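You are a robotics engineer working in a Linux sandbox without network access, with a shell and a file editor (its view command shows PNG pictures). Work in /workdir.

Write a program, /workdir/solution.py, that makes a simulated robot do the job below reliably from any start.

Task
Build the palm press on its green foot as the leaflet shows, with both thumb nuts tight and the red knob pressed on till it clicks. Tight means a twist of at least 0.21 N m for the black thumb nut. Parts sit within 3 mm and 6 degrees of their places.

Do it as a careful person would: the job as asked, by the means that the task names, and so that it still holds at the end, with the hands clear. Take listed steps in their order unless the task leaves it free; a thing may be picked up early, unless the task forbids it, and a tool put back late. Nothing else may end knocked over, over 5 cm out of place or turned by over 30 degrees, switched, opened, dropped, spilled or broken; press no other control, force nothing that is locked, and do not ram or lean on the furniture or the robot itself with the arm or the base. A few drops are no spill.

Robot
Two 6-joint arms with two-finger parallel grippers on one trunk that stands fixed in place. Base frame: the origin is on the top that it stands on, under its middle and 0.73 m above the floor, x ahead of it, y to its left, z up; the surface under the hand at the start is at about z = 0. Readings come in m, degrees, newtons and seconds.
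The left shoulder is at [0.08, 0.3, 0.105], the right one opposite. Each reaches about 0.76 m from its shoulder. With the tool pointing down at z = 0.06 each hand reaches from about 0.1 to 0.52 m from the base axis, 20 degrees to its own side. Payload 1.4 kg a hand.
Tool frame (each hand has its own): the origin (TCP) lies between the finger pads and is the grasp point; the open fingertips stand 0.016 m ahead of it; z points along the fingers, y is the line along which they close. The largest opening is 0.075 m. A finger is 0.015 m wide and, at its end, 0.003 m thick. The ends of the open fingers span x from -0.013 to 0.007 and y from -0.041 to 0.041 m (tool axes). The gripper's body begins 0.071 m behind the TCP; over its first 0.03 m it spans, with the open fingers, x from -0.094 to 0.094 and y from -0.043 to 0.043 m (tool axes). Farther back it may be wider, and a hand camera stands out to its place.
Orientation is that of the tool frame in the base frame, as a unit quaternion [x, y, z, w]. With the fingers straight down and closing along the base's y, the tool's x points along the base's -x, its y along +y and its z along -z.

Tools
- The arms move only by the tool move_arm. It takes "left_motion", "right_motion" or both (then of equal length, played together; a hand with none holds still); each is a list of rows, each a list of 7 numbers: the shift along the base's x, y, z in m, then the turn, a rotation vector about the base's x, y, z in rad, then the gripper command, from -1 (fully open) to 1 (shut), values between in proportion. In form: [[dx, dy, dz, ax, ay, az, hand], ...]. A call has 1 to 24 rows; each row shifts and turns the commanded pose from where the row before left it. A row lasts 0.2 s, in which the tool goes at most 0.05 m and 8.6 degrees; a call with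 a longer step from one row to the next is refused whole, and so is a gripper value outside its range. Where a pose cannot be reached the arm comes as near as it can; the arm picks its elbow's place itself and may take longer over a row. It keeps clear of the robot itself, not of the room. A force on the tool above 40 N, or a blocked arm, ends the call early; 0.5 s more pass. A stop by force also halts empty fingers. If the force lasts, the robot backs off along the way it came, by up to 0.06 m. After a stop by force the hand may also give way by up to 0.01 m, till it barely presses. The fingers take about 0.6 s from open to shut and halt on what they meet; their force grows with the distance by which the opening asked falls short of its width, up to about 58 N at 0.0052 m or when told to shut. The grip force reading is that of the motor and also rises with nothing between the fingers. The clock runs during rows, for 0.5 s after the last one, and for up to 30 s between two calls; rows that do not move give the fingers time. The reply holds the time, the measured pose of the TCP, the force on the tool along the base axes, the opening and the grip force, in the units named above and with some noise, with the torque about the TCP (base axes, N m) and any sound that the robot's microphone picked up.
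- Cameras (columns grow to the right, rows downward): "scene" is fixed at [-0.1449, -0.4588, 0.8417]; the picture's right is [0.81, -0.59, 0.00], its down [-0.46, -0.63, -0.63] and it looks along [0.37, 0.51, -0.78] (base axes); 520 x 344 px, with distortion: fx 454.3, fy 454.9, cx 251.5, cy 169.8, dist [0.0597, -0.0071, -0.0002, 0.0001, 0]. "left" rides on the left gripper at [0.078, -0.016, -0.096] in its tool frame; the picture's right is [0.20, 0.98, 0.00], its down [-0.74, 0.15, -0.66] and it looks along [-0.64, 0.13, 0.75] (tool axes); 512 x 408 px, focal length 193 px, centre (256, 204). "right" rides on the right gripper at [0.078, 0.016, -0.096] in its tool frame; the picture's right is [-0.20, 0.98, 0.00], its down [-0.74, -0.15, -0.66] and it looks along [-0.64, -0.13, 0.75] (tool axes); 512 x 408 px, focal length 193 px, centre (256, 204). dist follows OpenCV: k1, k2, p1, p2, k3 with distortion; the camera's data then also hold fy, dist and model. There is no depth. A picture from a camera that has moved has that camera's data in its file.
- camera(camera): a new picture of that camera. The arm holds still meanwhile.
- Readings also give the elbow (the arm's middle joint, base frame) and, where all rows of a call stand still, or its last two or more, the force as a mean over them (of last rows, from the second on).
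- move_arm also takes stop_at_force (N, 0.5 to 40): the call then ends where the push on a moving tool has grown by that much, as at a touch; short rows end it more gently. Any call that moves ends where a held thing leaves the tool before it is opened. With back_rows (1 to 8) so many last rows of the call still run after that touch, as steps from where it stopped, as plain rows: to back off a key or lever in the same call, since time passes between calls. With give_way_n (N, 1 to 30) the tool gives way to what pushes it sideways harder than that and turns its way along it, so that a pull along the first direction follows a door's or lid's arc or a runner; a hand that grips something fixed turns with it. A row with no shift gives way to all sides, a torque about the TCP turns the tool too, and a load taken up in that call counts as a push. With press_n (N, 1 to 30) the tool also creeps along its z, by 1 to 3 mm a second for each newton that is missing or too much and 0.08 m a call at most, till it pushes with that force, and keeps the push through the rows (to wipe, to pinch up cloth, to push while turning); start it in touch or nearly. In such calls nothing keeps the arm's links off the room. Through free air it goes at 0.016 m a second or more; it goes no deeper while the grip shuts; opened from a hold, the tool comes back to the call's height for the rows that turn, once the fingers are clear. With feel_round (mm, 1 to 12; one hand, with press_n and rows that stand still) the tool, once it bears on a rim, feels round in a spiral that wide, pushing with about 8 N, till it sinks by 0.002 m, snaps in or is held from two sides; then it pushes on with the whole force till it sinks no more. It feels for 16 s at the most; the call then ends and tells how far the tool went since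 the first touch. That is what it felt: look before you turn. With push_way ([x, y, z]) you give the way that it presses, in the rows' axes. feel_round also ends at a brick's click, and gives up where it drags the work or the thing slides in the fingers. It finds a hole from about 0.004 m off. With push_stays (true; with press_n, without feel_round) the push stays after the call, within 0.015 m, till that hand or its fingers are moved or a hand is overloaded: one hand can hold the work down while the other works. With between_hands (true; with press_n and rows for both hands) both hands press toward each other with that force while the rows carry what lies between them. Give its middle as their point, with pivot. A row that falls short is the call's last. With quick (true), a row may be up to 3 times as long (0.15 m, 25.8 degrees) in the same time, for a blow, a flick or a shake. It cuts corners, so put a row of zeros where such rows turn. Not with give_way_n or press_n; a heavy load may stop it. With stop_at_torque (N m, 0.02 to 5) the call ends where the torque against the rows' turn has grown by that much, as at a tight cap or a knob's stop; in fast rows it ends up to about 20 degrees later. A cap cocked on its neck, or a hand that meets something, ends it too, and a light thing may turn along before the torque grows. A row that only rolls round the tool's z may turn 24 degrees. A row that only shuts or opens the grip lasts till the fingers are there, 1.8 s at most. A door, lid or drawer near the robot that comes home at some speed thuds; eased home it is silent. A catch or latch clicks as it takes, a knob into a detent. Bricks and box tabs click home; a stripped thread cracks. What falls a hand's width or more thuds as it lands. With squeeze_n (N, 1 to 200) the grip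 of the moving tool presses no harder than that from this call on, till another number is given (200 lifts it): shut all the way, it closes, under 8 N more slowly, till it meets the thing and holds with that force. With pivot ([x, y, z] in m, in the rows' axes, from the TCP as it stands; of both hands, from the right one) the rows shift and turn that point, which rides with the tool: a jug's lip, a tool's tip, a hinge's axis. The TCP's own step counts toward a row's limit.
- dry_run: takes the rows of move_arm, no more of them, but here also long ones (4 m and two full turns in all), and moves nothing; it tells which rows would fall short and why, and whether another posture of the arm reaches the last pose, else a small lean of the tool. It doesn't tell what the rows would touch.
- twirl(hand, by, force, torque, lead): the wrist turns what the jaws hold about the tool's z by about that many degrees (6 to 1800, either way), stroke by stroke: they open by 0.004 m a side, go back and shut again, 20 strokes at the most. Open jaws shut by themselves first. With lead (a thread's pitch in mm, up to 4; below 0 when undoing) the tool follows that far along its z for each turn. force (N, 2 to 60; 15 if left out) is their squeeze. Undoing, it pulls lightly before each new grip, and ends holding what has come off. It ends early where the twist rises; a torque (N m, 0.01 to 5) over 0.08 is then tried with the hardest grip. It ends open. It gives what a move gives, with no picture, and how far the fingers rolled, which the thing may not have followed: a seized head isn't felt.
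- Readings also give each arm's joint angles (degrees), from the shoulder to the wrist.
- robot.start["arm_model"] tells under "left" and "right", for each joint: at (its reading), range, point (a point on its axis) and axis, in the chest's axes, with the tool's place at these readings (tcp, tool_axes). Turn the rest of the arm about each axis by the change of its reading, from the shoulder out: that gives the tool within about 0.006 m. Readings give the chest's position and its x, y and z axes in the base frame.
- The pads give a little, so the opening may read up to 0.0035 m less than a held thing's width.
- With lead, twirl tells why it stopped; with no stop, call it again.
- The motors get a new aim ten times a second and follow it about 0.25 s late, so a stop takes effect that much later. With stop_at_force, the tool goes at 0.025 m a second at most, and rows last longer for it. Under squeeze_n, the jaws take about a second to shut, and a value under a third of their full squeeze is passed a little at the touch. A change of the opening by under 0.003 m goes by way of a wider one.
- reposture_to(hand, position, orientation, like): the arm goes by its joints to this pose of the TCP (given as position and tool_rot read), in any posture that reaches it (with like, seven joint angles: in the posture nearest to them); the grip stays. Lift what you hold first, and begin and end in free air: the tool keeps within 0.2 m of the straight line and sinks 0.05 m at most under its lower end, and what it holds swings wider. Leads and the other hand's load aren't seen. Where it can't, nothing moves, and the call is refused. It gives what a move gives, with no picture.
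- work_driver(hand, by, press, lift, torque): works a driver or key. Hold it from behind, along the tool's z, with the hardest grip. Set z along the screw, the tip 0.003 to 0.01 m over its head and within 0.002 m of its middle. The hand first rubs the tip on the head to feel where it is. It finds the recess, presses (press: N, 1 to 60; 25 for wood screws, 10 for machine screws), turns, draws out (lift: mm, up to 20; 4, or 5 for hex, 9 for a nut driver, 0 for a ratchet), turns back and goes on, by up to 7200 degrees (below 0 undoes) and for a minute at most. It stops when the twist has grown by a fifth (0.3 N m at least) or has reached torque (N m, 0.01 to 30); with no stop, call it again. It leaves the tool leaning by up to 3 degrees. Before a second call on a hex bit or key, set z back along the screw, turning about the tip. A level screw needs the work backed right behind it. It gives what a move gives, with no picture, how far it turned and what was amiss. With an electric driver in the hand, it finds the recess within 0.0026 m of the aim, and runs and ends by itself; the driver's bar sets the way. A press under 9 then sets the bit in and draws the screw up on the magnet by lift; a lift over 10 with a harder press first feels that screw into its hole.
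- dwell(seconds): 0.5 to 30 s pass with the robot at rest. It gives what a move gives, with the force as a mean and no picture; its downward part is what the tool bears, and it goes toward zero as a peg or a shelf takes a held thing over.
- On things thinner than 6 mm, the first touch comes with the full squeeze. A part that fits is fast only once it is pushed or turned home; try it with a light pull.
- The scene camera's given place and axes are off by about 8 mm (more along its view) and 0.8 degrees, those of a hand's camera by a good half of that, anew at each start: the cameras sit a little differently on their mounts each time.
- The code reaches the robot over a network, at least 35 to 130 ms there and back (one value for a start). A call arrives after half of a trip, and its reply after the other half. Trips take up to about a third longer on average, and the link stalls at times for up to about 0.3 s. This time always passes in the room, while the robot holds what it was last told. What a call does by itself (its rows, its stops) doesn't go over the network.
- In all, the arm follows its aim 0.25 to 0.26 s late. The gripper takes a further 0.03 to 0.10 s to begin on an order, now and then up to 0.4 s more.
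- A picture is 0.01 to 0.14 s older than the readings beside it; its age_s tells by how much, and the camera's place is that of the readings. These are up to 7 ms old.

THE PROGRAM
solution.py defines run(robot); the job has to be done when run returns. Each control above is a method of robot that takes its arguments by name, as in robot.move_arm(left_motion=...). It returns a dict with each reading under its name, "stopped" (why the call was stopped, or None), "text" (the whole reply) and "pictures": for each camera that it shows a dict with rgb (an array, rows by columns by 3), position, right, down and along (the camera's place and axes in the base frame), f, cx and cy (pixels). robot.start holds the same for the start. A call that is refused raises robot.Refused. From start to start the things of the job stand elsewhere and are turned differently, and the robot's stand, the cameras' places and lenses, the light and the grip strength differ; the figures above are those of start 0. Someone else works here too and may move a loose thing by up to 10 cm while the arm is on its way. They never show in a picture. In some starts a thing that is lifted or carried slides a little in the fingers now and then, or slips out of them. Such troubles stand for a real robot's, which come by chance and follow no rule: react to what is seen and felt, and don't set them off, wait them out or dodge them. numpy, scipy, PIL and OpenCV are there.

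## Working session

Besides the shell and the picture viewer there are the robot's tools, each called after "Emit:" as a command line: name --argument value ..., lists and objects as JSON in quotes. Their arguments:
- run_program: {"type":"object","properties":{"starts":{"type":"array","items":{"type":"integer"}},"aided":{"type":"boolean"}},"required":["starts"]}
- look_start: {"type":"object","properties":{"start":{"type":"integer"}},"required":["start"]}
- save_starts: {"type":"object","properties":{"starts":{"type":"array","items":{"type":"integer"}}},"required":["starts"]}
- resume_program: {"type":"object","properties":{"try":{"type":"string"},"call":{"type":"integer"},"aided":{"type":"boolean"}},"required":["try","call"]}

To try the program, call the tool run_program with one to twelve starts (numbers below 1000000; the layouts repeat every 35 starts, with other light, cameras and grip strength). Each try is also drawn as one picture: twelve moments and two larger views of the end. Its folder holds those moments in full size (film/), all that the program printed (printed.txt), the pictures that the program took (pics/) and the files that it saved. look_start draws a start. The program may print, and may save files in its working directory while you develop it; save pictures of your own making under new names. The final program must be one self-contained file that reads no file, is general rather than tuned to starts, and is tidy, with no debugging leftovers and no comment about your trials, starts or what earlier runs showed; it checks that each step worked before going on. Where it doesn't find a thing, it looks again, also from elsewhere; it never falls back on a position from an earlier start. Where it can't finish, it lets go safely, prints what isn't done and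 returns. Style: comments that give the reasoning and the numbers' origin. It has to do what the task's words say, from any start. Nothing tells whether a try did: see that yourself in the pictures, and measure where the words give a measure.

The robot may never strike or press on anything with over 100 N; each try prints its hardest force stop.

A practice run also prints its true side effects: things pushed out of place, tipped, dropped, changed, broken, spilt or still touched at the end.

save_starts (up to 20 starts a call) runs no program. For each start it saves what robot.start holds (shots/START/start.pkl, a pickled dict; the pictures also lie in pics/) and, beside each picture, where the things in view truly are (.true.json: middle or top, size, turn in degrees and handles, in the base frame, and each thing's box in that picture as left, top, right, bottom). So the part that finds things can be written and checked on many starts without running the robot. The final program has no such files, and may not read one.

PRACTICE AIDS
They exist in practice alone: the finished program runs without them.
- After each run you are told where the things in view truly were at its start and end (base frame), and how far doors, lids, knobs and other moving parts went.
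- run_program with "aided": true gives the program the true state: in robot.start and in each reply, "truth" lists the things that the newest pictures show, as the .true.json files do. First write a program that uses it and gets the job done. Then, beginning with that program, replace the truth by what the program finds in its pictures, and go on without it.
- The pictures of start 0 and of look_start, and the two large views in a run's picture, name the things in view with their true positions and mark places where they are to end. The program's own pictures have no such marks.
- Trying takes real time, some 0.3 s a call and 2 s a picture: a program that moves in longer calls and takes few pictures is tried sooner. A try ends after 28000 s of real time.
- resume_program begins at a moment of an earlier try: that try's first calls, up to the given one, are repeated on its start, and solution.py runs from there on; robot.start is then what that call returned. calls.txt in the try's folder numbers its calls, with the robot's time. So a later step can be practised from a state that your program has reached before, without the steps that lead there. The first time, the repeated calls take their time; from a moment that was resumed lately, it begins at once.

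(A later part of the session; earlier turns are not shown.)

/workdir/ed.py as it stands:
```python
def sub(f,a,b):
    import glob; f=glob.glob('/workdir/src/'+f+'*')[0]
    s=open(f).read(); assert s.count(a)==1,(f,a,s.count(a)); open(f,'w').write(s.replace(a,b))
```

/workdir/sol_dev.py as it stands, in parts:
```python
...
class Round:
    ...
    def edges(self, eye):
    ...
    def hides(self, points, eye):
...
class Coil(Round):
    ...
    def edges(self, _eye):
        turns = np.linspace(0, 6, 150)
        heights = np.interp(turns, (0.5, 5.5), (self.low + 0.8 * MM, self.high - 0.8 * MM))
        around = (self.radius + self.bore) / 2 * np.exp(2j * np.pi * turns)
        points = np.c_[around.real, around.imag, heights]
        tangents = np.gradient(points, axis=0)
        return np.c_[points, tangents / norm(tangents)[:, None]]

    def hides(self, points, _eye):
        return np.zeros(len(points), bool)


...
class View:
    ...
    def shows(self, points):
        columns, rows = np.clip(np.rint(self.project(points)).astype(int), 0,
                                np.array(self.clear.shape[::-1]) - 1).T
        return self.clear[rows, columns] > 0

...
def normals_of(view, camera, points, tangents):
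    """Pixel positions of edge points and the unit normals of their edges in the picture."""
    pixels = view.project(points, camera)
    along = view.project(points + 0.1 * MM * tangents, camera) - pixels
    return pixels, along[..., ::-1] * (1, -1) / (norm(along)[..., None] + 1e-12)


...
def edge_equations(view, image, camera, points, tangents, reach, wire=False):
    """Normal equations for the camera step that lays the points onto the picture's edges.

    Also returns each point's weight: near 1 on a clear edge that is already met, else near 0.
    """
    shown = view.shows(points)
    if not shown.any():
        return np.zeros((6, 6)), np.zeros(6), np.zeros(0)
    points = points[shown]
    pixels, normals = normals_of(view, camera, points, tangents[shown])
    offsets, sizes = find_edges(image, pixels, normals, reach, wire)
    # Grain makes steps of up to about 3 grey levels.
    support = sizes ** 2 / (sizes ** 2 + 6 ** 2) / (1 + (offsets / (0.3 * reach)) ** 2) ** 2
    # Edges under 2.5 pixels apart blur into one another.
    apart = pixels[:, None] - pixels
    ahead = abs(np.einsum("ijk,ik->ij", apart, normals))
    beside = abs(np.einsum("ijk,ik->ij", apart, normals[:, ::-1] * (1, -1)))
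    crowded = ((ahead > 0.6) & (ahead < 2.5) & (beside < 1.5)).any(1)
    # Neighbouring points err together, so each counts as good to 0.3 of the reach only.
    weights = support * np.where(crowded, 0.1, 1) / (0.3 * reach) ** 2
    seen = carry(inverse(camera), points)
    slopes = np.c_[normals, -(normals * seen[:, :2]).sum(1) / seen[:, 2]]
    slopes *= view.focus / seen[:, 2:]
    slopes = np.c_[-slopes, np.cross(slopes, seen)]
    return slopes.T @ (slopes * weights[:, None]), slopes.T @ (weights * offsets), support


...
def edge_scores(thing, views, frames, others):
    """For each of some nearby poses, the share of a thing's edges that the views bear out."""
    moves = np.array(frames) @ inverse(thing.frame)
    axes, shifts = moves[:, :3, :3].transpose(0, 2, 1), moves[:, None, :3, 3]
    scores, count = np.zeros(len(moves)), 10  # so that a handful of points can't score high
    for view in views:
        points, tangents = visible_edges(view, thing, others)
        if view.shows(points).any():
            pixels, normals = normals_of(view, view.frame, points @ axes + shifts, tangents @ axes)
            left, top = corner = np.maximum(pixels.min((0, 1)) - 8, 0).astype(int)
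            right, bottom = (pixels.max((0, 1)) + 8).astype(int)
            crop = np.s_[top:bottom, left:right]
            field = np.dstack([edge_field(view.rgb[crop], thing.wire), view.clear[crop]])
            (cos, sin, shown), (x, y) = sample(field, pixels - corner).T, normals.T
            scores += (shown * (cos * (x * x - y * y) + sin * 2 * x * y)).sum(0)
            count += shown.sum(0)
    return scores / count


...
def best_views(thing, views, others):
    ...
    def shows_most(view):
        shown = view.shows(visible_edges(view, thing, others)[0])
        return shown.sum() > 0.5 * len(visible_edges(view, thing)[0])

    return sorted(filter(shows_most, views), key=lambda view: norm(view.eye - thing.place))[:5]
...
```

```bash
cd /workdir; cat src/i_*.py
```

```text
# ---------------------------------------------------------------- the job

# Joint angles of the left arm; the right one mirrors them. The lookouts together show the
# whole bench from above, with the arm high up and well inside the bench's edges.
RAISED = DEG * np.array([0, -15, 97, 80, 0, 0])
PARKED = DEG * np.array([3, -38, 100, 45, 0, 0])
LOOKOUTS = DEG * np.array([
    (-15, -15, 97, 80, 0, 0), (-40, -15, 97, 84, 0, -60), (3, 0, 82, 84, 0, -40),
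    (-10, -15, 97, 84, 20, -75), (-10, -25, 105, 84, 20, -110), (-38, -22, 103, 84, -20, 40),
    (-30, 0, 82, 84, 0, 75), (-15, -25, 105, 84, -20, 110), (10, -15, 97, 84, -20, 110),
    (10, -15, 97, 84, -20, 40)])
# How freely a fit may move a part whose place is known but for the calibration's last errors.
KNOWN = [0.8 * MM, 0.8 * MM, 0.5 * MM, 0.1 * DEG, 0.1 * DEG, 0.2 * DEG]

# The leaflet's steps: the part, and how far along the foot its seat lies.
STEPS = [("die", 0), ("sleeve", -0.05), ("sleeve", 0.05), ("bridge", 0), ("nut", -0.05),
         ("nut", 0.05), ("spring", 0), ("ram", 0), ("knob", 0)]
RECEIVERS = {"nut": "bridge", "spring": "bridge", "ram": "bridge", "knob": "ram"}  # else the foot
THREAD_PITCH, NUT_DOWN = 1.25 * MM, 109 * MM  # M8; the height of the bridge's top
# Joint friction alone reads as a twist of up to 0.12 N m. A squeeze of 15 N slips at about
# 0.23 N m, so it runs a nut down without harm. Tight is the task's 0.21, that friction and a margin.
SEATED_TWIST, TIGHT_TWIST, RUNNING_SQUEEZE, FULL_SQUEEZE = 0.17, 0.4, 15, 200


def above(part, tool, gap):
    """The tool's pose, raised till the fingertips are by a gap higher than the part."""
    return raised(tool, part.top + gap + 16 * MM - tool[2, 3])


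def settled(part, frame):
    """The pose that a part tips into when it is let go on the bench."""
    tilt = np.arccos(np.clip(frame[2, 2], -1, 1))
    change = min((DEG * rest - tilt for rest in LOOKS[part.kind][1]), key=abs)
    axis = np.cross(UP, frame[:3, 2])
    return part.resting(carry(frame, part.height / 2 * UP) * (1, 1, 0),
                        turn(change * axis / (norm(axis) + 1e-9)) @ frame[:3, :3])


def lose(part, why, *hints):
    """Mark a part as missing; returns the failure that tells of it."""
    part.hints, part.frame, part.fitted = [part.frame, *hints], None, False
    return Failed(f"the {part.kind} {why}")


class Job:
    """The two arms at work on the bench, one at a time while the other is parked."""

    def __init__(self, robot):
        self.arms = [Arm(robot, name) for name in ("left", "right")]
        self.bench = None

    def park(self):
        parked = self.arm.mirrored(PARKED)
        if abs(self.arm.aim - parked).max() > 5 * DEG:
            travel(self.bench, self.arm, self.arm.tool_for(parked))

    def use(self, arm):
        if arm is not self.arm:
            self.park()
            self.arm = arm

    # ------------------------------------------------------------ looking

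    def look_out(self, lookouts):
        views = []
        for arm in self.arms:
            for joints in arm.mirrored(lookouts):
                drive(arm, [joints], rest=2)
                views.append(arm.look())
            drive(arm, [arm.mirrored(PARKED)])
            measure_bench_colour(arm, views[-len(lookouts):])
        return views

    def look_at_foot(self, foot, earlier):
        """Views of the foot in new postures, high up and short of the leaflet behind it."""
        def surely_clear(arm, joints):
            tool = arm.tool_for(joints)
            front = carry(tool, hand_surface(WIDEST))[:, 0].max()
            return (front < max(foot.place[0] + 0.06, 0.44) and tool[0, 3] > 0.14
                    and arm.side * tool[1, 3] > -0.14)

        views = []
        for arm in self.arms:
            used = [view.posture[0] for view in earlier if view.arm is arm]
            for joints in viewpoints(arm, foot.place + 0.03 * UP, 7, surely_clear, used):
                path = route(arm, arm.goal, arm.tool_for(joints), 0.17)
                if arm.can_follow(path):
                    drive(arm, path, rest=2, learn=True)
                    views.append(arm.look())
            drive(arm, route(arm, arm.goal, arm.tool_for(arm.mirrored(PARKED)), 0.17))
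        return views

    def survey(self):
        """Look over the bench, calibrate the arms on the foot, and find the parts."""
        for arm in self.arms:
            arm.send(arm.rows_through([arm.joints + DEG * np.array([0, -10, 0, 3, 0, 0]), RAISED]))
            arm.restate_aim(arm.mirrored(LOOKOUTS[0]))
        views = self.look_out(LOOKOUTS)
        foot = spot_foot(views)
        if foot is None:
            views += self.look_out(LOOKOUTS * (1, 1, 1, 0.9, 0, -1))
            foot = spot_foot(views)
        if foot is None:
            raise Hopeless("the green foot is nowhere in sight")
        close = []
        for _ in range(3):
            close += self.look_at_foot(foot, close)
            agreeing = calibrate(self.arms, views + close, foot)
            note('calibrated', agreeing, foot.frame[:2])  #DBG
            if min(agreeing) >= 7:  # six numbers from each view, for 30 unknowns
                break
        else:
            raise Hopeless("the views of the foot do not agree with one another")
        self.bench = Bench(views + close, foot)
        self.bench.find_missing(views + close, fallen=False)

    def search(self):
        """Look for the missing parts from nearby: first where they may be, then all over."""
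        bench, views = self.bench, []
        spots = [np.array([x, bench.foot.place[1] + y, 0]) for x in (0.1, 0.27, 0.44)
                 for y in (-0.36, -0.14, 0.08, 0.3)]
        for part in bench.missing():
            hint = (part.hints or [bench.foot.frame])[0][:3, 3] * (1, 1, 0)
            spots = sorted([hint, *spots], key=lambda spot, hint=hint: norm(spot - hint))
            while part.frame is None:
                if not spots:
                    raise Hopeless(f"the {part.kind} is nowhere to be seen")
                views += self.look_at(spots.pop(0) + 0.02 * UP)
                bench.find_missing(views, fallen=True)

    def look_at(self, spot):
        """Some views of a spot, by the handier arm if that has a safe way to them."""
        def allowed(arm, joints):
            eye = (arm.tool_for(joints) @ arm.given_mount)[:3, 3]
            past = spot + 0.03 * (eye - spot) / norm(eye - spot)
            return (not any(thing.hides(past[None], eye)[0] for thing in self.bench.things())
                    and clearance(self.bench, arm, joints) > 0.025)

        views = []
        for arm in sorted(self.arms, key=lambda arm: abs(norm(spot - arm.base) - 0.33)):
            for joints in viewpoints(arm, spot, 3, allowed, lowest=0.14):
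                self.use(arm)
                set_opening(arm, WIDEST, 1)
                way = find_way(self.bench, arm, arm.tool_for(joints))
                if way:
                    drive(arm, way, rest=2)
                    views.append(arm.look())
            if len(views) > 1:
                break
        return views

    def check_resting(self, part):
        """Measure a part that should be resting before the hand; returns how far off it is."""
        view = self.arm.look()
        frame, met = locate_resting(part, [view], 10 * MM, self.bench.things(part))
        note('measure', part.kind, ((frame - part.frame)[:3, 3] / MM).round(1), met, debug_view(view, Thing(part.kind, frame)))  #DBG
        if met < part.least_met:
            raise lose(part, "is not where it was expected")
        expected, part.frame = part.middle, frame
        return norm(part.middle - expected)

    def check_held(self):
        """Measure the part in the fingers; returns the view."""
        arm, part = self.arm, self.arm.held
        part.frame, view = arm.tool @ arm.in_hand, arm.look()
        frame, met = locate_held(part, view, arm.tool, self.bench.things(part))
        note('held', part.kind, (step_between(part.frame, frame) / ([MM] * 3 + [DEG] * 3)).round(1), met, debug_view(view, Thing(part.kind, frame)))  #DBG
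        if not arm.grips(arm.grasp.hold.width) or met < part.least_met:
            raise Failed(f"the {part.kind} is not seen in the fingers")
        part.frame, arm.in_hand = frame, inverse(arm.tool) @ frame
        return view

    # ------------------------------------------------------------ handling

    def pick(self, grasp):
        arm, part, (planned, width) = self.arm, grasp.part, grasp.hold
        part.frame = grasp.lift
        tool = part.frame @ inverse(planned)
        arm.barred.append(arm.joints_for(tool))
        set_opening(arm, width + SPARE, 1, squeeze_n=FULL_SQUEEZE)
        travel(self.bench, arm, above(part, tool, 0.02), rest=2, learn=True)
        if self.check_resting(part) > 6 * MM:
            raise Failed(f"the {part.kind} has moved")
        tool = part.frame @ inverse(planned)
        glide(arm, above(part, tool, 6 * MM), 0.04, rest=2, learn=True)
        glide(arm, tool, rest=2, learn=True)
        home_in(arm, PAD, carry(tool, PAD), 0.7 * MM)
        # The fingers will centre and square the part along their y; the other errors stay.
        off = step_between(pose(PAD), inverse(arm.tool) @ tool @ pose(PAD)) * (1, 0, 1, 0, 1, 0)
        arm.in_hand = pose(PAD) @ step(off) @ pose(-PAD) @ planned
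        set_opening(arm, 0, 4)
        note('gripped', part.kind, arm.opening / MM, arm.reply[arm.name + '_finger_force'])  #DBG
        if not arm.grips(width):
            raise lose(part, "was missed by the fingers")
        arm.grasp = grasp._replace(lift=part.frame)
        glide(arm, raised(arm.goal, 0.03), 0.06, rest=1)
        self.check_held()
        off = step_between(pose(PAD), arm.in_hand @ inverse(planned) @ pose(PAD))
        if norm(off[:3]) > 8 * MM or norm(off[3:]) > 8 * DEG:
            raise Failed(f"the {part.kind} has slid in the fingers")
        arm.barred.pop()

    def carry_to(self, frame):
        """Carry the held part to a pose in free air, and see how it then lies in the fingers."""
        travel(self.bench, self.arm, frame @ inverse(self.arm.in_hand), rest=1)
        self.check_held()

    def let_go(self, frame):
        """Open and draw back; returns how far the part is then seen from this pose."""
        arm, part = self.arm, self.arm.held
        drive(arm, [arm.joints])  # a strained arm would jump as the fingers open
        opening, arm.grasp, part.frame = arm.grasp.hold.width + RELEASE, None, frame
        set_opening(arm, opening)
        glide(arm, above(part, arm.goal, 0.02), rest=1)
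        return self.check_resting(part)

    def set_down(self, frame):
        arm = self.arm
        self.carry_to(raised(frame, 15 * MM))
        glide(arm, raised(frame, 4 * MM) @ inverse(arm.in_hand), 0.02, rest=2, learn=True)
        glide(arm, raised(frame, -MM) @ inverse(arm.in_hand), 0.01, rest=1)
        self.let_go(settled(arm.held, frame))

    def short_of(self, seat):
        """How far the held part is still above its seat."""
        return (self.arm.tool @ self.arm.in_hand - seat)[2, 3]

    def start_in(self, seat):
        """Bring the held part to its seat and start it there; returns the seat as it is seen.

        The part is dipped 6 mm by the shoulder alone. If it stays up on the rim, which the soft
        arm feels as a few newtons, it is lifted and dipped again a little to the side.
        """
        arm, part, bench = self.arm, self.arm.held, self.bench
        sizes = HANDLING[part.kind]
        depth, rise = sizes.entry - sizes.home, sizes.approach - sizes.home
        started = (5 if part.kind == "knob" else 3) * MM  # under the knob the spring gives too
        receiver = next(thing for thing in bench.things()
                        if thing.kind == RECEIVERS.get(part.kind, "foot"))
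        self.carry_to(raised(seat, rise + 10 * MM))
        for attempt in range(9):
            if attempt % 3 == 0:
                glide(arm, raised(seat, rise) @ inverse(arm.in_hand), 0.02, rest=2,
                      learn=attempt == 0)
                if attempt == 0: checkpoint(self, 'hover', part.kind, seat)  #DBG
                frame, met = locate(receiver, [self.check_held()], receiver.frame[None], KNOWN,
                                    bench.things(receiver))
                note('receiver', (frame - receiver.frame)[:3, 3] / MM, met)  #DBG
                seen = frame @ inverse(receiver.frame) @ seat
            tip = arm.in_hand[:3, 3]
            sink = point_slopes(arm, tip)[:, 1]
            aside = turn(2.4 * attempt * UP)[0] * 0.5 * MM * np.sqrt(attempt)  # a sunflower spiral
            hover = pose(depth * UP + aside + 4 * MM * sink / sink[2]) @ seen
            glide(arm, hover @ inverse(arm.in_hand), rest=2, learn=attempt == 0)
            home_in(arm, tip, hover[:3, 3], 0.4 * MM)
            note('hover', (arm.tool @ arm.in_hand - seen)[:3, 3] / MM, turn_of(arm.tool @ arm.in_hand @ inverse(seen)) / DEG)  #DBG
            drive(arm, [arm.joints - np.eye(6)[1] * down * MM / sink[2] for down in range(2, 11, 2)],
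                  rest=1)
            note('tap', part.kind, attempt, (depth - self.short_of(seen)) / MM, arm.reply[arm.name + '_wrist_force'])  #DBG
            if self.short_of(seen) < depth - started:
                return seen
        raise Failed(f"the {part.kind} does not go in")

    def press_on(self, seat):
        """Press the knob ever harder till it clicks, which takes about 5 N."""
        arm = self.arm
        for force in range(3, 19, 3):
            below = raised(seat, self.short_of(seat) - 2 * MM)
            drive(arm, [arm.joints_for(below @ inverse(arm.in_hand))], rest=1, push=force)
            note('press', force, self.short_of(seat) / MM, arm.reply[arm.name + '_wrist_force'], arm.heard)  #DBG
            if "snap" in arm.heard or "click" in arm.heard:
                glide(arm, raised(seat, -MM) @ inverse(arm.in_hand), 0.04, rest=1)
                return
        raise Failed("the knob has not clicked")

    def slide_home(self, seat):
        """Lower a started part; if it binds, push a little. A spring would then leap off."""
        arm, part = self.arm, self.arm.held
        for push in [0] if part.wire else [0, 4, 8]:
            glide(arm, raised(seat, -MM) @ inverse(arm.in_hand), 0.04, rest=1, push=push)
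            note('home', part.kind, push, self.short_of(seat) / MM, arm.reply[arm.name + '_wrist_force'])  #DBG
            if self.short_of(seat) < 2.5 * MM:
                return
        self.check_held()
        if self.short_of(seat) > 4 * MM:
            raise Failed(f"the {part.kind} sticks above its seat")

    def put_in(self, seat):
        arm, part = self.arm, self.arm.held
        arm.barred.append(arm.joints_for(seat @ inverse(arm.in_hand)))
        arm.heard = ""
        finish = self.press_on if part.kind == "knob" else self.slide_home
        finish(self.start_in(seat))
        if self.let_go(seat) > 3 * MM:
            part.frame = seat
            raise lose(part, "does not seem to sit right")

    def screw(self, nut):
        """Run a nut down in long strokes with a light grip. Before it can seat, which would
        twist it out of that grip, go on with the hardest one in small steps till it is tight.
        """
        width, begun_at = HANDLING["nut"].width, nut.place[2]
        arm, stroke = choose_stroke(self.bench, self.arms, nut, begun_at - NUT_DOWN)
        if len(stroke) < 5:
            raise Hopeless("there is no room to turn the nut")
        note('stroke', arm.name, len(stroke), np.arccos(-stroke[0][2, 2]) / DEG)  #DBG

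        def path(tools, lower=0.0):
            return [arm.joints_for(raised(tool, nut.place[2] - begun_at - lower)) for tool in tools]

        self.use(arm)
        set_opening(arm, width + SPARE, 1)
        travel(self.bench, arm, above(nut, stroke[0], 0.01))
        glide(arm, stroke[0], 0.04, rest=2, learn=True)
        turns, twist, per_row = 0, 0, STROKE_STEP / (2 * np.pi)
        while twist < TIGHT_TWIST and turns < 9:
            turns_left = (nut.place[2] - NUT_DOWN) / THREAD_PITCH
            running = twist < SEATED_TWIST and turns_left > 0.25 + len(stroke) * per_row
            set_opening(arm, 0, 1 if running else 4,
                        squeeze_n=RUNNING_SQUEEZE if running else FULL_SQUEEZE)
            if not arm.grips(width):
                raise Failed("the fingers have missed the nut")
            twists = []  #DBG
            done = 1
            while done < len(stroke) and twist < (SEATED_TWIST if running else TIGHT_TWIST):
                rows = len(stroke) // 2 if running else 2 if twist < SEATED_TWIST else 1
                tools, done = stroke[done:done + rows], done + rows
                # For its first turn the nut is pressed down a little, so that the thread takes.
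                drive(arm, path(tools, 1.5 * MM * (turns < 1)), rest=int(not running))
                turns += len(tools) * per_row
                nut.frame[2, 3] = max(begun_at - turns * THREAD_PITCH, NUT_DOWN)
                twist = arm.reply[arm.name + "_torque"][2]
                twists.append(twist)  #DBG
            note('turned', turns, twists, arm.opening / MM, arm.reply[arm.name + '_finger_force'], (arm.tool - arm.goal)[:3, 3] / MM)  #DBG
            drive(arm, [arm.joints])
            set_opening(arm, width + SPARE, 1 if running else 2)
            if twist < TIGHT_TWIST:
                drive(arm, path(stroke[:done][::-1]))
        glide(arm, above(nut, arm.goal, 0.02))
        arm.restate_aim(arm.target)  # so many rows add up to an error of about half a degree
        if twist < TIGHT_TWIST or nut.place[2] > NUT_DOWN + THREAD_PITCH:
            raise Failed("the nut has not come down tight on the bridge")
        return True

    # ------------------------------------------------------------ the steps

    def bring(self, kind, seat):
        """Make one move toward getting a part of this kind onto its seat; True once it is there."""
        bench = self.bench
        parts = [part for part in bench.loose() if part.kind == kind]
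        for part in parts:
            if part.upright and norm(part.place - seat[:3, 3]) < 3.5 * MM:
                part.frame, part.fitted = seat.copy(), True
                return True
        hidden = [part for part in bench.loose() if part.kind in RECEIVERS and kind not in RECEIVERS
                  and norm(part.place - bench.foot.place) < 0.15
                  and press_would_hide(bench, self.arms, part)]
        grasp, direct = hidden and grasp_for_stopover(bench, self.arms, hidden[0]), False
        if not (grasp and grasp.merit):
            grasp, direct = next_grasp(bench, self.arms, parts, seat)
        note('grasp', grasp.part.kind, grasp.merit, grasp.arm.name, carry(inverse(grasp.hold.in_hand), PAD) / MM, np.arctan2(grasp.hold.in_hand[0, 2], -grasp.hold.in_hand[2, 2]) / DEG, direct or grasp.put[:3, 3])  #DBG
        self.use(grasp.arm)
        if all(guard_allows(grasp.arm, frame @ inverse(grasp.hold.in_hand))
               for frame in (grasp.lift, grasp.put)):
            self.pick(grasp)
            (self.put_in if direct else self.set_down)(grasp.put)
        return False

    def recover(self):
        """After a mishap: free the hand, and put what it still holds back where it was."""
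        arm, grasp = self.arm, self.arm.grasp
        if grasp:
            set_opening(arm, 0)  # gives empty fingers the time to shut
            if not arm.grips(grasp.hold.width):
                grasp.part.frame, arm.grasp = arm.tool @ arm.in_hand, None
                print(lose(grasp.part, "has slipped out of the fingers", grasp.put))
        if not arm.held and arm.grip == 1:
            set_opening(arm, arm.opening + RELEASE)
        if arm.tool[2, 3] < 0.25:
            glide(arm, raised(arm.tool, 0.02 if arm.held else 0.04))
        arm.restate_aim(arm.target)
        checkpoint(self, 'trouble')  #DBG
        if arm.held:
            self.set_down(grasp.lift)

    def persist(self, action, *arguments):
        """Repeat an action till it reports that it is done, recovering from each mishap."""
        troubled = False
        for _ in range(20):
            try:
                if troubled:
                    self.recover()
                    troubled = False
                self.search()
                if action(*arguments):
                    for arm in self.arms:
                        arm.barred.clear()
                    return
            except (Failed, self.arm.robot.Refused) as mishap:
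                troubled = True
                print(mishap)
                note('TROUBLE', mishap)  #DBG
        raise Hopeless("too many tries have failed")

    def fit(self, kind, along):
        seat = self.bench.foot.frame @ pose([along, 0, HANDLING[kind].home])
        checkpoint(self, 'before', kind, along)  #DBG
        self.persist(self.bring, kind, seat)
        if kind == "nut":
            checkpoint(self, 'screw', along)  #DBG
            self.persist(self.screw,
                         min(self.bench.parts, key=lambda part: norm(part.place - seat[:3, 3])))

    def leave(self):
        """End with the hands empty and clear of the work."""
        for attempt in range(3):
            with contextlib.suppress(Failed, self.arm.robot.Refused):
                if attempt or self.arm.grip == 1:
                    self.recover()
                self.park()
                return
        print(f"The {self.arm.name} arm could not be parked.")


def run(robot):
    job, steps = Job(robot), list(STEPS)
    try:
        job.survey()
        while steps:
            job.fit(*steps[0])
            del steps[0]
        print("The press is built, both nuts are tight and the knob has clicked.")
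    except (Hopeless, Failed, robot.Refused) as why:
        print(f"Stopped, as {why}. Not fitted: {', '.join(kind for kind, _ in steps)}.")
    if job.bench:
        job.leave()
```

```bash
cd /workdir; grep -n "def edge_equations" -A16 src_v3/d_vision.py; grep -n "def visible_edges" -A10 src_v3/d_vision.py; cat off.py; cat dev.py; cat n.sh; cat build.py; cat ed.py
```

```text
126:def edge_equations(view, image, camera, points, tangents, reach):
127-    """Normal equations for the camera step that lays the points onto the picture's edges.
128-
129-    Also returns each point's weight: near 1 on a clear edge that is already met, else near 0.
130-    """
131-    if len(points) == 0:
132-        return np.zeros((6, 6)), np.zeros(6), np.zeros(0)
133-    pixels, normals = normals_of(view, camera, points, tangents)
134-    offsets, sizes = find_edges(image, pixels, normals, reach)
135-    # Grain makes steps of up to about 3 grey levels.
136-    support = sizes ** 2 / (sizes ** 2 + 6 ** 2) / (1 + (offsets / (0.3 * reach)) ** 2) ** 2
137-    # Edges under 2.5 pixels apart blur into one another.
138-    apart = pixels[:, None] - pixels
139-    ahead = abs(np.einsum("ijk,ik->ij", apart, normals))
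140-    beside = abs(np.einsum("ijk,ik->ij", apart, normals[:, ::-1] * (1, -1)))
141-    crowded = ((ahead > 0.6) & (ahead < 2.5) & (beside < 1.5)).any(1)
142-    # Neighbouring points err together, so each counts as good to 0.3 of the reach only.
116:def visible_edges(view, thing, others=()):
117-    """The thing's edge points and tangents that nothing hides in this view."""
118-    points, tangents = thing.edges(view.eye)
119-    seen = view.shows(points)
120-    for other in (thing, *others):
121-        if seen.any():
122-            seen[seen] = ~other.hides(points[seen], view.eye)
123-    return points[seen], tangents[seen]
124-
125-
126-def edge_equations(view, image, camera, points, tangents, reach):
import pickle,json,sys,time,glob
import sol_dev
from sol_dev import *
from mont import mont
KIND={'brass nest die':'die','spacer sleeve':'sleeve','green press bridge':'bridge','return spring':'spring','steel ram':'ram','black thumb nut':'nut','red palm knob':'knob'}
class Fake:
    def __init__(s,start): s.start=start
    def __reduce__(s): return (str,('robot',))
def load(d,upto=None):
    """replay a log: arms, views (with .truth, .call), truth list"""
    L=pickle.load(open(d+'/log.pkl','rb'))[:upto]
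    R=Fake(L[0][2]); arms={n:Arm(R,n) for n in ('left','right')}; views=[]; truth={}
    for i,(n,k,r) in enumerate(L):
        if isinstance(r,str): continue
        for t in r.get('truth') or []: truth[t['name'],tuple(t['centre'])]=t
        if n=='move_arm':
            for a in arms.values():
                if a.name+'_motion' in k:
                    T=chain(a.base,a.aim)[0]
                    for row in k[a.name+'_motion']: T=pose(T[:3,3]+row[:3],turn(row[3:6])@T[:3,:3])
                    a.aim=unchain(a.base,T); a.take_reading(r)
        elif n=='reposture_to':
            a=arms[k['hand']]; a.aim=unchain(a.base,pose(k['position'],Rotation.from_quat(k['orientation']).as_matrix())); a.take_reading(r)
        elif n=='camera' and k['camera'] in arms:
            v=View(arms[k['camera']],r['pictures'][k['camera']]); v.truth=r.get('truth'); v.call=i; views.append(v)
    return list(arms.values()),views,list(truth.values())
def draw(v,things,col=(0,255,255),S=1,im=None,frame=None,others=()):
    if im is None: im=cv2.resize(v.rgb[...,::-1],None,fx=S,fy=S,interpolation=cv2.INTER_CUBIC)
    for t in things:
        p,_=visible_edges(v,t,others)
        for u in v.project(p,frame): 
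            x,y=np.rint((u+.5)*S-.5).astype(int)
            if 0<=x<im.shape[1] and 0<=y<im.shape[0]: im[y,x]=col
    return im
def to_room(foot,truth,true_foot=None):
    h=np.array([t for t in truth if t['name']=='ram holder'][0]['centre'])+(-.1,.215,0); h[2]=0
    if abs(h[1]-foot.place[1])>0.04: h[:2]=.28,.06
    return foot.frame@inverse(pose(h,turn(90*DEG*UP)))
def ck(run,call=None):
    import os
    fs=sorted(glob.glob('runs/%s/ck*.pkl'%run),key=lambda f:int(f.split('ck')[-1][:-4]))
    if call is not None: fs=[f for f in fs if int(f.split('ck')[-1][:-4])<=call]
    return pickle.load(open(fs[-1],'rb'))
def log(run): return pickle.load(open('runs/%s/log.pkl'%run,'rb'))
def replay(run,upto=None):
    """views of a run with its own calibration; job of the last checkpoint; truth->room"""
    job,_=ck(run,upto); arms,views,truth=load('runs/'+run,upto)
    for a,b in zip(arms,job.arms): a.errors,a.bench_colour=b.errors,b.bench_colour
    for v in views: v.follow_calibration()
    return job,views,to_room(job.bench.foot,truth)
def zoom(v,point,half=40,S=4,things=()):
    u=np.rint(v.project(point)).astype(int); im=draw(v,things,S=S)
    im=cv2.copyMakeBorder(im,*[half*S]*4,cv2.BORDER_CONSTANT)
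    return np.ascontiguousarray(im[max(u[1],0)*S:(max(u[1],0)+2*half)*S,max(u[0],0)*S:(max(u[0],0)+2*half)*S])
def renew(b):
    """bring an old checkpoint's things up to the present classes"""
    b.fixed=[Thing("robot",pose())]
    for t in [b.foot,*b.parts]:
        n=Thing(t.kind,t.frame); n.fitted=t.fitted; t.__dict__.update(n.__dict__)
    return b


# ======== development wrapper
import pickle as _pk, time as _time, os as _os, traceback as _tb
np.set_printoptions(precision=3, suppress=True, linewidth=200)
_LOG = []; _T0 = _time.time(); _NOTES = [None]; _TRUTH = {}; _CLOCK = [0]
def note(*a):
    s = '[%d %.0fs] ' % (_call(), _CLOCK[0]) + ' '.join('%.3f' % x if isinstance(x, (float, np.floating)) else str(x).replace('\n', '') for x in a)
    if _NOTES[0]: _NOTES[0].write(s + '\n'); _NOTES[0].flush()
    else: print(s)
_KIND = {'brass nest die':'die','spacer sleeve':'sleeve','green press bridge':'bridge','return spring':'spring','steel ram':'ram','black thumb nut':'nut','red palm knob':'knob'}
_BASE = [0]
def _call(): return _BASE[0] + len(_LOG) - 1
def _named():
    import sys, types
    if 'sol_dev' not in sys.modules:
        m = sys.modules['sol_dev'] = types.ModuleType('sol_dev')
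        for k, v in list(globals().items()):
            if isinstance(v, type) and v.__module__ == Job.__module__ or k in ('Handling', 'Grasp'): setattr(m, k, v)
        for v in list(vars(m).values()):
            if isinstance(v, type): v.__module__ = 'sol_dev'
def checkpoint(job, *what):
    if _NOTES[0]:
        _named(); _pk.dump((job, what), open('ck%03d.pkl' % _call(), 'wb')); note('CK', *what[:2])
def restore(robot, path):
    _named(); job, what = _pk.load(open('/workdir/' + path, 'rb')); _BASE[0] = int(path[-7:-4])
    for arm in job.arms: arm.robot = robot
    return job, what
def debug_view(view, thing):
    """save a zoomed overlay; return the truth of that kind"""
    if not _NOTES[0]: return ''
    p = visible_edges(view, thing)[0]
    if len(p):
        u = view.project(p); c = (u.min(0) + u.max(0)) / 2; S = 300 / (np.ptp(u, axis=0).max() + 30)
        im = cv2.warpAffine(view.rgb[..., ::-1], np.array([[S, 0, 150 - S * c[0]], [0, S, 150 - S * c[1]]]), (300, 300), flags=cv2.INTER_CUBIC)
        for x, y in np.rint((u - c) * S + 150).astype(int): im[y - 1:y + 1, x - 1:x + 1] = (0, 255, 255)
        _os.makedirs('dbg', exist_ok=True); cv2.imwrite('dbg/%03d_%s.png' % (_call(), thing.kind), im)
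    return [(t['centre'], t.get('tilt')) for t in _LOG[-1][2].get('truth') or [] if _KIND.get(t['name']) == thing.kind and norm(t['centre'][:2] - thing.place[:2]) < 0.04]
class _Rec:
    def __init__(s, r): s._r = r; s.start = r.start; s.Refused = r.Refused; _LOG.append(('start', {}, r.start)); s.truth = r.start.get('truth')
    def __reduce__(s): return (str, ('robot',))
    def __getattr__(s, n):
        def f(**k):
            try: r = getattr(s._r, n)(**k)
            except s.Refused as e:
                _LOG.append((n, k, str(e))); note('REFUSED', n, e); raise
            _LOG.append((n, k, r)); _CLOCK[0] = r.get('clock', _CLOCK[0]); s.truth = r.get('truth')
            extra = {a: b for a, b in r.items() if b and not a.startswith(('left', 'right', 'chest')) and a not in ('text', 'clock', 'pictures', 'truth', 'taken') and not a.startswith(('stopped in', 'stops so', 'dry'))}
            if extra: note('REPLY', n, extra)
            return r
        return f
_run = run
def run(robot):
    _NOTES[0] = open('notes.txt', 'w')
    try: _run(_Rec(robot))
    except BaseException:
        note(_tb.format_exc().replace('\n', ' | ')); print(_tb.format_exc()[-500:])
    finally:
        note('END real', _time.time() - _T0, 'cpu', _time.process_time()); _pk.dump(_LOG, open('log.pkl', 'wb'))
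n () 
{ 
    grep -v nudge runs/$1/notes.txt | grep -v "CK \|REPLY move_arm {'stopped" | awk -F'[][ ]' -v a=$2 -v b=$3 '$2>=a && $2<=b' | cut -c1-${4:-150}
}
import sys,glob
mode=sys.argv[1]
s=''.join(open(f).read() for f in sorted(glob.glob('/workdir/src/*.py')))
if mode=='final':
    open('/workdir/solution.py','w').write('\n'.join(l for l in s.split('\n') if '#DBG' not in l).rstrip()+'\n')
else:
    s+=''.join(open(f).read() for f in sys.argv[2:])+open('/workdir/dev.py').read()
    open('/workdir/sol_dev.py','w').write(s)
    if mode=='dev': open('/workdir/solution.py','w').write(s)
def sub(f,a,b):
    import glob; f=glob.glob('/workdir/src/'+f+'*')[0]
    s=open(f).read(); assert s.count(a)==1,(f,a,s.count(a)); open(f,'w').write(s.replace(a,b))
```

```bash
cd /workdir; for s in 5 6 7 9; do grep -E "fingers|calibrated" runs/021_start$s/notes.txt | cut -c1-200 | head -3;  grep -E "errors" runs/021_start$s/notes.txt | tail -2 | cut -c1-200; done; echo; for s in 5 9; do grep -E "fingers|calibrated" runs/019_start$s/notes.txt | cut -c1-200 | head -3;  grep -E "errors" runs/019_start$s/notes.txt | tail -2 | cut -c1-200; done
```

```text
[94 133s] fingers left nan [ 3.107  0.518 -8.     0.     0.     0.   ]
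[94 133s] fingers right nan [-1.554  1.036 -8.     0.     0.     0.   ]
[94 133s] calibrated [16, 12] [[-0.024 -1.     0.     0.229] [ 1.    -0.024  0.     0.063]]
[94 133s] errors left [ 0.  4.  1.  1.  4.  3.  2.  4.  0.  0.  6.  1.  7.  6.  4. 11.  3.] prior 8.481
[94 133s] errors right [ 0.  1.  4.  5.  1.  1.  8. 10.  2.  2.  3.  8.  5.] prior 8.107
[92 128s] fingers left nan [ 0.  0. -8.  0.  0.  0.]
[92 128s] fingers right nan [-4.661 -2.589 -8.     0.     0.     0.   ]
[92 128s] calibrated [15, 15] [[ 0.022 -1.     0.     0.282] [ 1.     0.022  0.     0.006]]
[92 128s] errors left [ 0.  1. 11.  2.  2.  3.  3.  1.  1.  5. 17.  2.  1.  5.  1.  5.] prior 5.522
[92 128s] errors right [ 0.  1.  5.  2.  1.  3.  3.  3.  6.  2.  3.  3.  1.  2. 21.  1.] prior 7.627
[92 128s] fingers left nan [-2.071 -1.036 -8.     0.     0.     0.   ]
[92 128s] fingers right nan [-2.071 -0.    -8.     0.     0.     0.   ]
[92 128s] calibrated [14, 17] [[ 0.053 -0.999  0.     0.282] [ 0.999  0.053  0.    -0.053]]
[92 128s] errors left [ 0.  3.  4.  1.  1.  2.  2.  1.  3. 13.  3.  6.  7.  3.  3.] prior 11.854
[92 128s] errors right [ 0.  2.  4.  9.  1.  1.  2.  1.  1.  3.  2.  5.  2. 16.  3.  2.  1.  2.] prior 10.763
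[94 140s] fingers left nan [-4.661 -0.    -8.     0.     0.     0.   ]
[94 140s] fingers right nan [ 4.661 -1.554 -8.     0.     0.     0.   ]
[94 140s] calibrated [15, 13] [[ 0.016 -1.     0.     0.221] [ 1.     0.016  0.     0.058]]
[94 140s] errors left [ 0.  5.  2.  2.  1.  3.  2.  5.  3. 12.  1.  9.  7.  3.  3.  3.] prior 6.506
[94 140s] errors right [0. 4. 5. 1. 6. 4. 1. 3. 3. 4. 3. 1. 2. 3.] prior 9.253

[94 133s] fingers left 0.913 [ 3.053 -0.452 -1.638 -0.169  0.16   0.201]
[94 133s] fingers right 0.921 [-1.839  0.779  1.356 -0.045 -0.045  0.017]
[94 133s] calibrated [15, 12] [[-0.026 -1.     0.     0.229] [ 1.    -0.026  0.     0.064]]
[94 133s] errors left [ 1.  6.  3.  1.  2.  5.  2.  8.  8.  4.  2. 10. 22.  2. 17.  2.] prior 8.314
[94 133s] errors right [ 1.  2.  2. 10.  3.  6.  5.  2.  4. 17.  2.  1.  5.] prior 8.552
[94 139s] fingers left 0.903 [-4.389  6.02   5.227 -0.181  0.02   0.224]
[94 139s] fingers right 0.899 [ 5.476 -1.42  -7.278  0.269 -0.011  0.315]
[94 139s] calibrated [15, 13] [[ 0.016 -1.     0.     0.221] [ 1.     0.016  0.     0.058]]
[94 139s] errors left [ 1.  3.  2.  0.  2.  1. 13.  8.  2.  6.  1.  1.  9.  1.  2.  1.] prior 6.917
[94 139s] errors right [ 2.  2.  5.  2.  2. 13.  2.  2.  2.  2.  2.  2.  3.  4.] prior 11.133
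```

```bash
cd /workdir; cat > tmp/p.py <<'EOF'
from ed import sub
sub('d_','''    shown = view.shows(points)
    if not shown.any():
        return np.zeros((6, 6)), np.zeros(6), np.zeros(0)
    points = points[shown]
    pixels, normals = normals_of(view, camera, points, tangents[shown])
''','''    if len(points) == 0:
        return np.zeros((6, 6)), np.zeros(6), np.zeros(0)
    pixels, normals = normals_of(view, camera, points, tangents)
''')
sub('d_','''def visible_edges(view, thing, others=()):
    """The thing's edge points and tangents that no piece of the kit hides in this view."""
    points, tangents = thing.edges(view.eye)
    seen = ~np.any([other.hides(points, view.eye) for other in (thing, *others)], axis=0)
    return points[seen], tangents[seen]
''','''def unhidden_edges(view, thing, others=()):
    """The thing's edge points and tangents that no piece of the kit hides in this view."""
    points, tangents = thing.edges(view.eye)
    seen = ~np.any([other.hides(points, view.eye) for other in (thing, *others)], axis=0)
    return points[seen], tangents[seen]


def visible_edges(view, thing, others=()):
    """Those of them that also lie in the picture, and not behind the hand."""
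    points, tangents = unhidden_edges(view, thing, others)
    shown = view.shows(points)
    return points[shown], tangents[shown]
''')
sub('d_','''        points, tangents = visible_edges(view, thing, others)
        if view.shows(points).any():''','''        points, tangents = unhidden_edges(view, thing, others)
        if view.shows(points).any():''')
sub('f_','''        shown = view.shows(visible_edges(view, thing, others)[0])
        return shown.sum() > 0.5 * len(visible_edges(view, thing)[0])
''','''        return len(visible_edges(view, thing, others)[0]) > len(unhidden_edges(view, thing)[0]) / 2
''')
EOF
PYTHONPATH=. python3 tmp/p.py; grep -n "visible_edges" src/*.py; sed -i 's/p = visible_edges(view, thing)\[0\]/p = unhidden_edges(view, thing)[0]/' dev.py; python3 build.py dev; . n.sh; n 021_start6 0 2000 170 | grep -v "homed\|hover\|travel\|receiver\|errors\|turned" | head -120
```

```text
src/d_vision.py:125:def visible_edges(view, thing, others=()):
src/d_vision.py:179:                                                  *visible_edges(view, thing, others), reach, thing.wire)
src/e_calibration.py:75:    points, tangents = visible_edges(view, plate)
src/e_calibration.py:89:        view, view.smooth(), visible_edges(view, foot, others), view.frame,
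src/f_search.py:78:        return len(visible_edges(view, thing, others)[0]) > len(unhidden_edges(view, thing)[0]) / 2
[46 62s] foot 0.861 [[ 0.    -1.     0.     0.272] [ 1.     0.     0.     0.006]]
[92 128s] fingers left nan [ 0.  0. -8.  0.  0.  0.]
[92 128s] fingers right nan [-4.661 -2.589 -8.     0.     0.     0.   ]
[92 128s] calibrated [15, 15] [[ 0.022 -1.     0.     0.282] [ 1.     0.022  0.     0.006]]
[92 128s] sighted nut [0.236 0.214 0.007] 1.000 0.597 0.532
[92 128s] sighted knob [ 0.255 -0.284  0.012] 1.000 0.583 0.503
[92 128s] sighted nut [0.361 0.193 0.007] 1.000 0.564 0.513
[92 128s] sighted bridge [ 0.262 -0.188  0.012] 1.000 0.552 0.419
[92 128s] sighted ram [0.354 0.129 0.05 ] 1.000 0.416 0.497
[92 128s] sighted sleeve [ 0.217 -0.034  0.037] 1.000 0.515 0.393
[92 128s] sighted die [0.43  0.176 0.01 ] 1.000 0.445 0.320
[92 128s] sighted spring [0.17  0.078 0.014] 1.000 0.277 0.490
[92 128s] sighted sleeve [0.43  0.042 0.037] 1.000 0.393 0.287
[92 128s] grasp die 0.253 left [ 0.  0. 23.] 10.000 True
[99 154s] measure die [-1.6  0.4  0.1] 0.454 [([0.424, 0.183, 0.01], 0)]
[102 159s] gripped die 24.800 59.900
[104 160s] held die [ 0.4 -0.1  0.1  0.  -0.1 -0. ] 0.459 [([0.425, 0.182, 0.037], 0)]
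[107 166s] held die [-0.6 -0.2  0.9 -0.   0.6 -0. ] 0.402 [([0.282, 0.013, 0.04], 1)]
[109 167s] held die [-0.3 -0.   0.4  0.   0.4 -0. ] 0.403 [([0.284, 0.011, 0.035], 1)]
[117 177s] tap die 0 -0.862 [-1.6, 1.3, 4.3]
[124 186s] tap die 1 6.289 [-1.1, 1.7, 1.9]
[125 187s] home die 0 1.421 [1.7, -2.0, 1.5]
[129 191s] measure die [-1.3  1.2  0.1] 0.425 [([0.28, 0.01, 0.02], 0)]
[129 191s] grasp sleeve 0.878 right [ 0.  0. 50.] -20.000 True
[137 202s] measure sleeve [ 0.6 -1.2  0.1] 0.417 [([0.427, 0.049, 0.038], 0)]
[142 209s] gripped sleeve 21.000 59.500
[144 210s] held sleeve [0.2 0.4 0.2 0.1 0.3 0. ] 0.433 [([0.426, 0.049, 0.066], 0)]
[147 214s] held sleeve [-0.1  0.1  0.2 -0.  -0.1  0. ] 0.514 [([0.28, -0.043, 0.18], 1)]
[149 216s] held sleeve [-0.1  0.   0.1  0.  -0.   0. ] 0.451 [([0.282, -0.042, 0.165], 0)]
[155 224s] tap sleeve 0 6.646 [-1.3, -1.0, 0.0]
[156 227s] home sleeve 0 -0.109 [0.0, 0.1, 3.5]
[160 231s] measure sleeve [ 1.8 -0.8 -0.1] 0.441 [([0.28, -0.04, 0.056], 0)]
[160 231s] grasp sleeve 0.874 right [ 0.  0. 50.] -20.000 True
[166 235s] measure sleeve [ 0.9 -0.1  0.1] 0.485 [([0.217, -0.031, 0.038], 0)]
[171 243s] gripped sleeve 19.800 60.300
[173 244s] held sleeve [ 0.2  0.3  0.2  0.1 -0.4 -0. ] 0.395 [([0.214, -0.032, 0.066], 1)]
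[176 247s] held sleeve [ 0.   0.1 -0.1 -0.   0.1 -0. ] 0.488 [([0.28, 0.062, 0.178], 0)]
[178 249s] held sleeve [ 0.1 -0.  -0.1 -0.1  0.  -0. ] 0.491 [([0.279, 0.061, 0.166], 1)]
[187 260s] tap sleeve 0 7.039 [-1.6, -1.8, -1.8]
[188 264s] home sleeve 0 0.560 [0.9, 1.0, 5.0]
[192 268s] measure sleeve [ 1.5 -1.5 -0. ] 0.386 [([0.28, 0.059, 0.056], 0)]
[192 268s] grasp bridge 0.920 right [ 0.  0. 14.] -10.000 True
[198 275s] measure bridge [ 0.5  0.1 -0.1] 0.540 [([0.264, -0.184, 0.012], 0)]
[203 282s] gripped bridge 35.500 59.900
[205 283s] held bridge [ 1.2  0.4 -0.1  0.  -0.1 -0.1] 0.515 [([0.263, -0.186, 0.04], 1)]
[207 286s] TROUBLE right arm: stopped in row 8 (right hand): the held thing left the tool; the commanded pose is now the measured one
[224 310s] sighted bridge [ 0.271 -0.185  0.012] 1.000 0.554 0.413
[224 310s] grasp bridge 0.808 right [-0.  0. 14.] -20.000 True
[231 324s] measure bridge [0.7 0.7 0. ] 0.584 [([0.274, -0.181, 0.012], 0)]
[234 328s] gripped bridge 35.500 60.300
[236 330s] held bridge [ 1.   0.3  0.2 -0.  -0.1 -0.2] 0.493 [([0.271, -0.183, 0.04], 1)]
[239 335s] held bridge [ 0.1  0.1 -0.1  0.  -0.1  0.1] 0.482 [([0.278, 0.008, 0.151], 1)]
[241 337s] held bridge [ 0.1 -0.  -0.  -0.  -0.   0. ] 0.463 [([0.278, 0.007, 0.138], 1)]
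[247 345s] tap bridge 0 6.203 [-0.3, -0.2, -1.5]
[248 347s] home bridge 0 7.618 [0.2, 1.0, -0.8]
[249 348s] home bridge 4 -0.910 [0.0, -2.9, 2.7]
[253 352s] measure bridge [-0.2 -0.  -0.2] 0.450 [([0.28, 0.01, 0.105], 0)]
[253 352s] grasp nut 0.931 left [ 0.  0. 15.] -20.000 True
[261 363s] measure nut [0.5 0.2 0.2] 0.527 [([0.23, 0.217, 0.008], 0)]
[265 369s] gripped nut 28.300 60.400
[267 370s] held nut [-0.8 -0.1  0.9  0.   0.5  0. ] 0.509 [([0.227, 0.218, 0.036], 1)]
[270 374s] held nut [ 0.2 -0.  -0.2  0.  -0.1  0. ] 0.460 [([0.276, -0.04, 0.151], 1)]
[272 376s] held nut [ 0.2  0.  -0.1 -0.  -0.1  0. ] 0.401 [([0.276, -0.041, 0.137], 0)]
[282 388s] tap nut 0 5.149 [-0.2, 1.2, 0.0]
[283 390s] home nut 0 -0.511 [2.0, -3.3, 2.2]
[287 393s] measure nut [-0.4  0.1  0. ] 0.453 [([0.28, -0.04, 0.124], 0)]
[287 393s] stroke right 31 0.000
[374 600s] grasp nut 0.826 left [ 0.  0. 15.] 10.000 True
[382 610s] measure nut [-1.5  0.  -0. ] 0.522 [([0.355, 0.199, 0.008], 0)]
[386 616s] gripped nut 28.000 59.900
[388 617s] held nut [  1.7  -0.    0.   -0.  -10.7  -0. ] 0.407 [([0.352, 0.2, 0.035], 1)]
[388 617s] TROUBLE the nut has slid in the fingers
[393 622s] held nut [-0.   0.   0.1 -0.   0.3 -0. ] 0.398 [([0.356, 0.198, 0.022], 10)]
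[399 628s] measure nut [-0.3 -1.2 -0.1] 0.531 [([0.354, 0.197, 0.008], 0)]
[399 628s] grasp nut 0.835 left [ 0.  0. 15.] -10.000 True
[406 636s] measure nut [ 0.9 -0.1  0.1] 0.511 [([0.354, 0.197, 0.008], 0)]
[413 646s] gripped nut 28.500 60.600
[415 647s] held nut [ 1.  -0.1  0.1 -0.  -0.5 -0. ] 0.536 [([0.355, 0.198, 0.037], 0)]
[419 654s] held nut [ 0.4 -0.  -0.6 -0.   0.1 -0. ] 0.462 [([0.28, 0.06, 0.146], 1)]
[421 655s] held nut [-0.5 -0.   0.5 -0.   0.4 -0. ] 0.429 [([0.281, 0.06, 0.137], 0)]
[423 658s] tap nut 0 5.644 [-1.2, 0.8, -0.7]
[424 659s] home nut 0 -0.025 [1.6, -2.0, 3.1]
[428 663s] measure nut [ 0.1 -0.1  0. ] 0.466 [([0.28, 0.06, 0.124], 0)]
[428 663s] stroke left 30 5.000
[523 875s] grasp spring 0.976 right [-0.  0. 19.] -20.000 True
[531 885s] measure spring [ 0.3 -0.2 -0. ] 0.234 [([0.167, 0.079, 0.008], 0)]
[536 892s] gripped spring 23.000 59.900
[538 894s] held spring [ 1.2  0.1  0.1  0.  -0.6 -0. ] 0.350 [([0.166, 0.08, 0.038], 0)]
[541 897s] held spring [-0.   0.1  0.1  0.   0.4  0. ] 0.380 [([0.28, 0.008, 0.144], 1)]
[543 899s] held spring [-0.6  0.1  0.3  0.   0.3  0. ] 0.368 [([0.28, 0.008, 0.134], 1)]
[546 904s] tap spring 0 4.711 [0.1, -0.5, 0.7]
[547 905s] home spring 0 0.043 [2.3, 2.1, 1.2]
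[551 909s] measure spring [-1.3 -0.8 -0. ] 0.321 [([0.279, 0.009, 0.116], 0)]
[551 909s] grasp ram 0.936 left [ 0.  0. 86.] -30.000 True
[559 917s] measure ram [-0.4 -1.  -0.1] 0.414 [([0.349, 0.135, 0.051], 0)]
[564 925s] gripped ram 26.500 60.500
[566 926s] held ram [-4.8  0.7  1.4  0.5  1.7 -0. ] 0.407 [([0.346, 0.136, 0.076], 2)]
[569 929s] held ram [ 1.9  0.2 -0.1  0.1 -1.2  0. ] 0.307 [([0.279, 0.011, 0.2], 1)]
[571 931s] held ram [-2.4 -0.   0.1  0.   1.3 -0. ] 0.296 [([0.278, 0.012, 0.191], 1)]
[585 948s] tap ram 0 -0.590 [-3.1, 2.2, 2.2]
[591 956s] tap ram 1 -0.670 [-3.0, 2.8, 1.9]
[602 970s] tap ram 2 -0.744 [-3.6, 2.1, 2.9]
[604 972s] held ram [ 5.   0.3 -0.2  0.2 -3.   0. ] 0.288 [([0.281, 0.01, 0.191], 1)]
[608 978s] tap ram 3 6.075 [0.4, 0.2, 0.6]
[609 980s] home ram 0 0.557 [1.3, -1.4, 1.0]
[613 984s] measure ram [-1.1  0.8 -0.1] 0.286 [([0.28, 0.009, 0.106], 0)]
[613 984s] grasp knob 0.931 right [-0.  0. 21.] -20.000 True
[621 994s] measure knob [0.8 0.1 0.1] 0.559 [([0.26, -0.28, 0.016], 0)]
[624 998s] gripped knob 40.500 59.800
[626 1000s] held knob [-1.3  0.3  1.6 -0.   0.1 -0. ] 0.464 [([0.259, -0.281, 0.047], 0)]
[629 1004s] held knob [-0.4  0.1  0.4 -0.1  0.1 -0. ] 0.392 [([0.28, 0.01, 0.19], 0)]
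[631 1006s] held knob [-0.3  0.1  0.3 -0.1  0.  -0. ] 0.422 [([0.281, 0.011, 0.18], 1)]
[636 1013s] tap knob 0 4.906 [-0.1, -0.7, 0.0]
[641 1019s] tap knob 1 2.387 [-0.5, -0.9, 1.3]
[653 1034s] tap knob 2 2.294 [-1.4, -1.9, 0.6]
[655 1035s] held knob [-0.3  0.1  0.2 -0.   0.2 -0. ] 0.425 [([0.281, 0.011, 0.181], 1)]
[658 1040s] tap knob 3 9.085 [-2.3, -1.6, 0.4]
[659 1041s] REPLY move_arm {'heard': 'snap'}
[659 1041s] press 3 -0.659 [1.5, 1.7, 3.7] snap
[664 1045s] measure knob [-0.7 -1.5 -0.4] 0.471 [([0.28, 0.01, 0.162], 0)]
```

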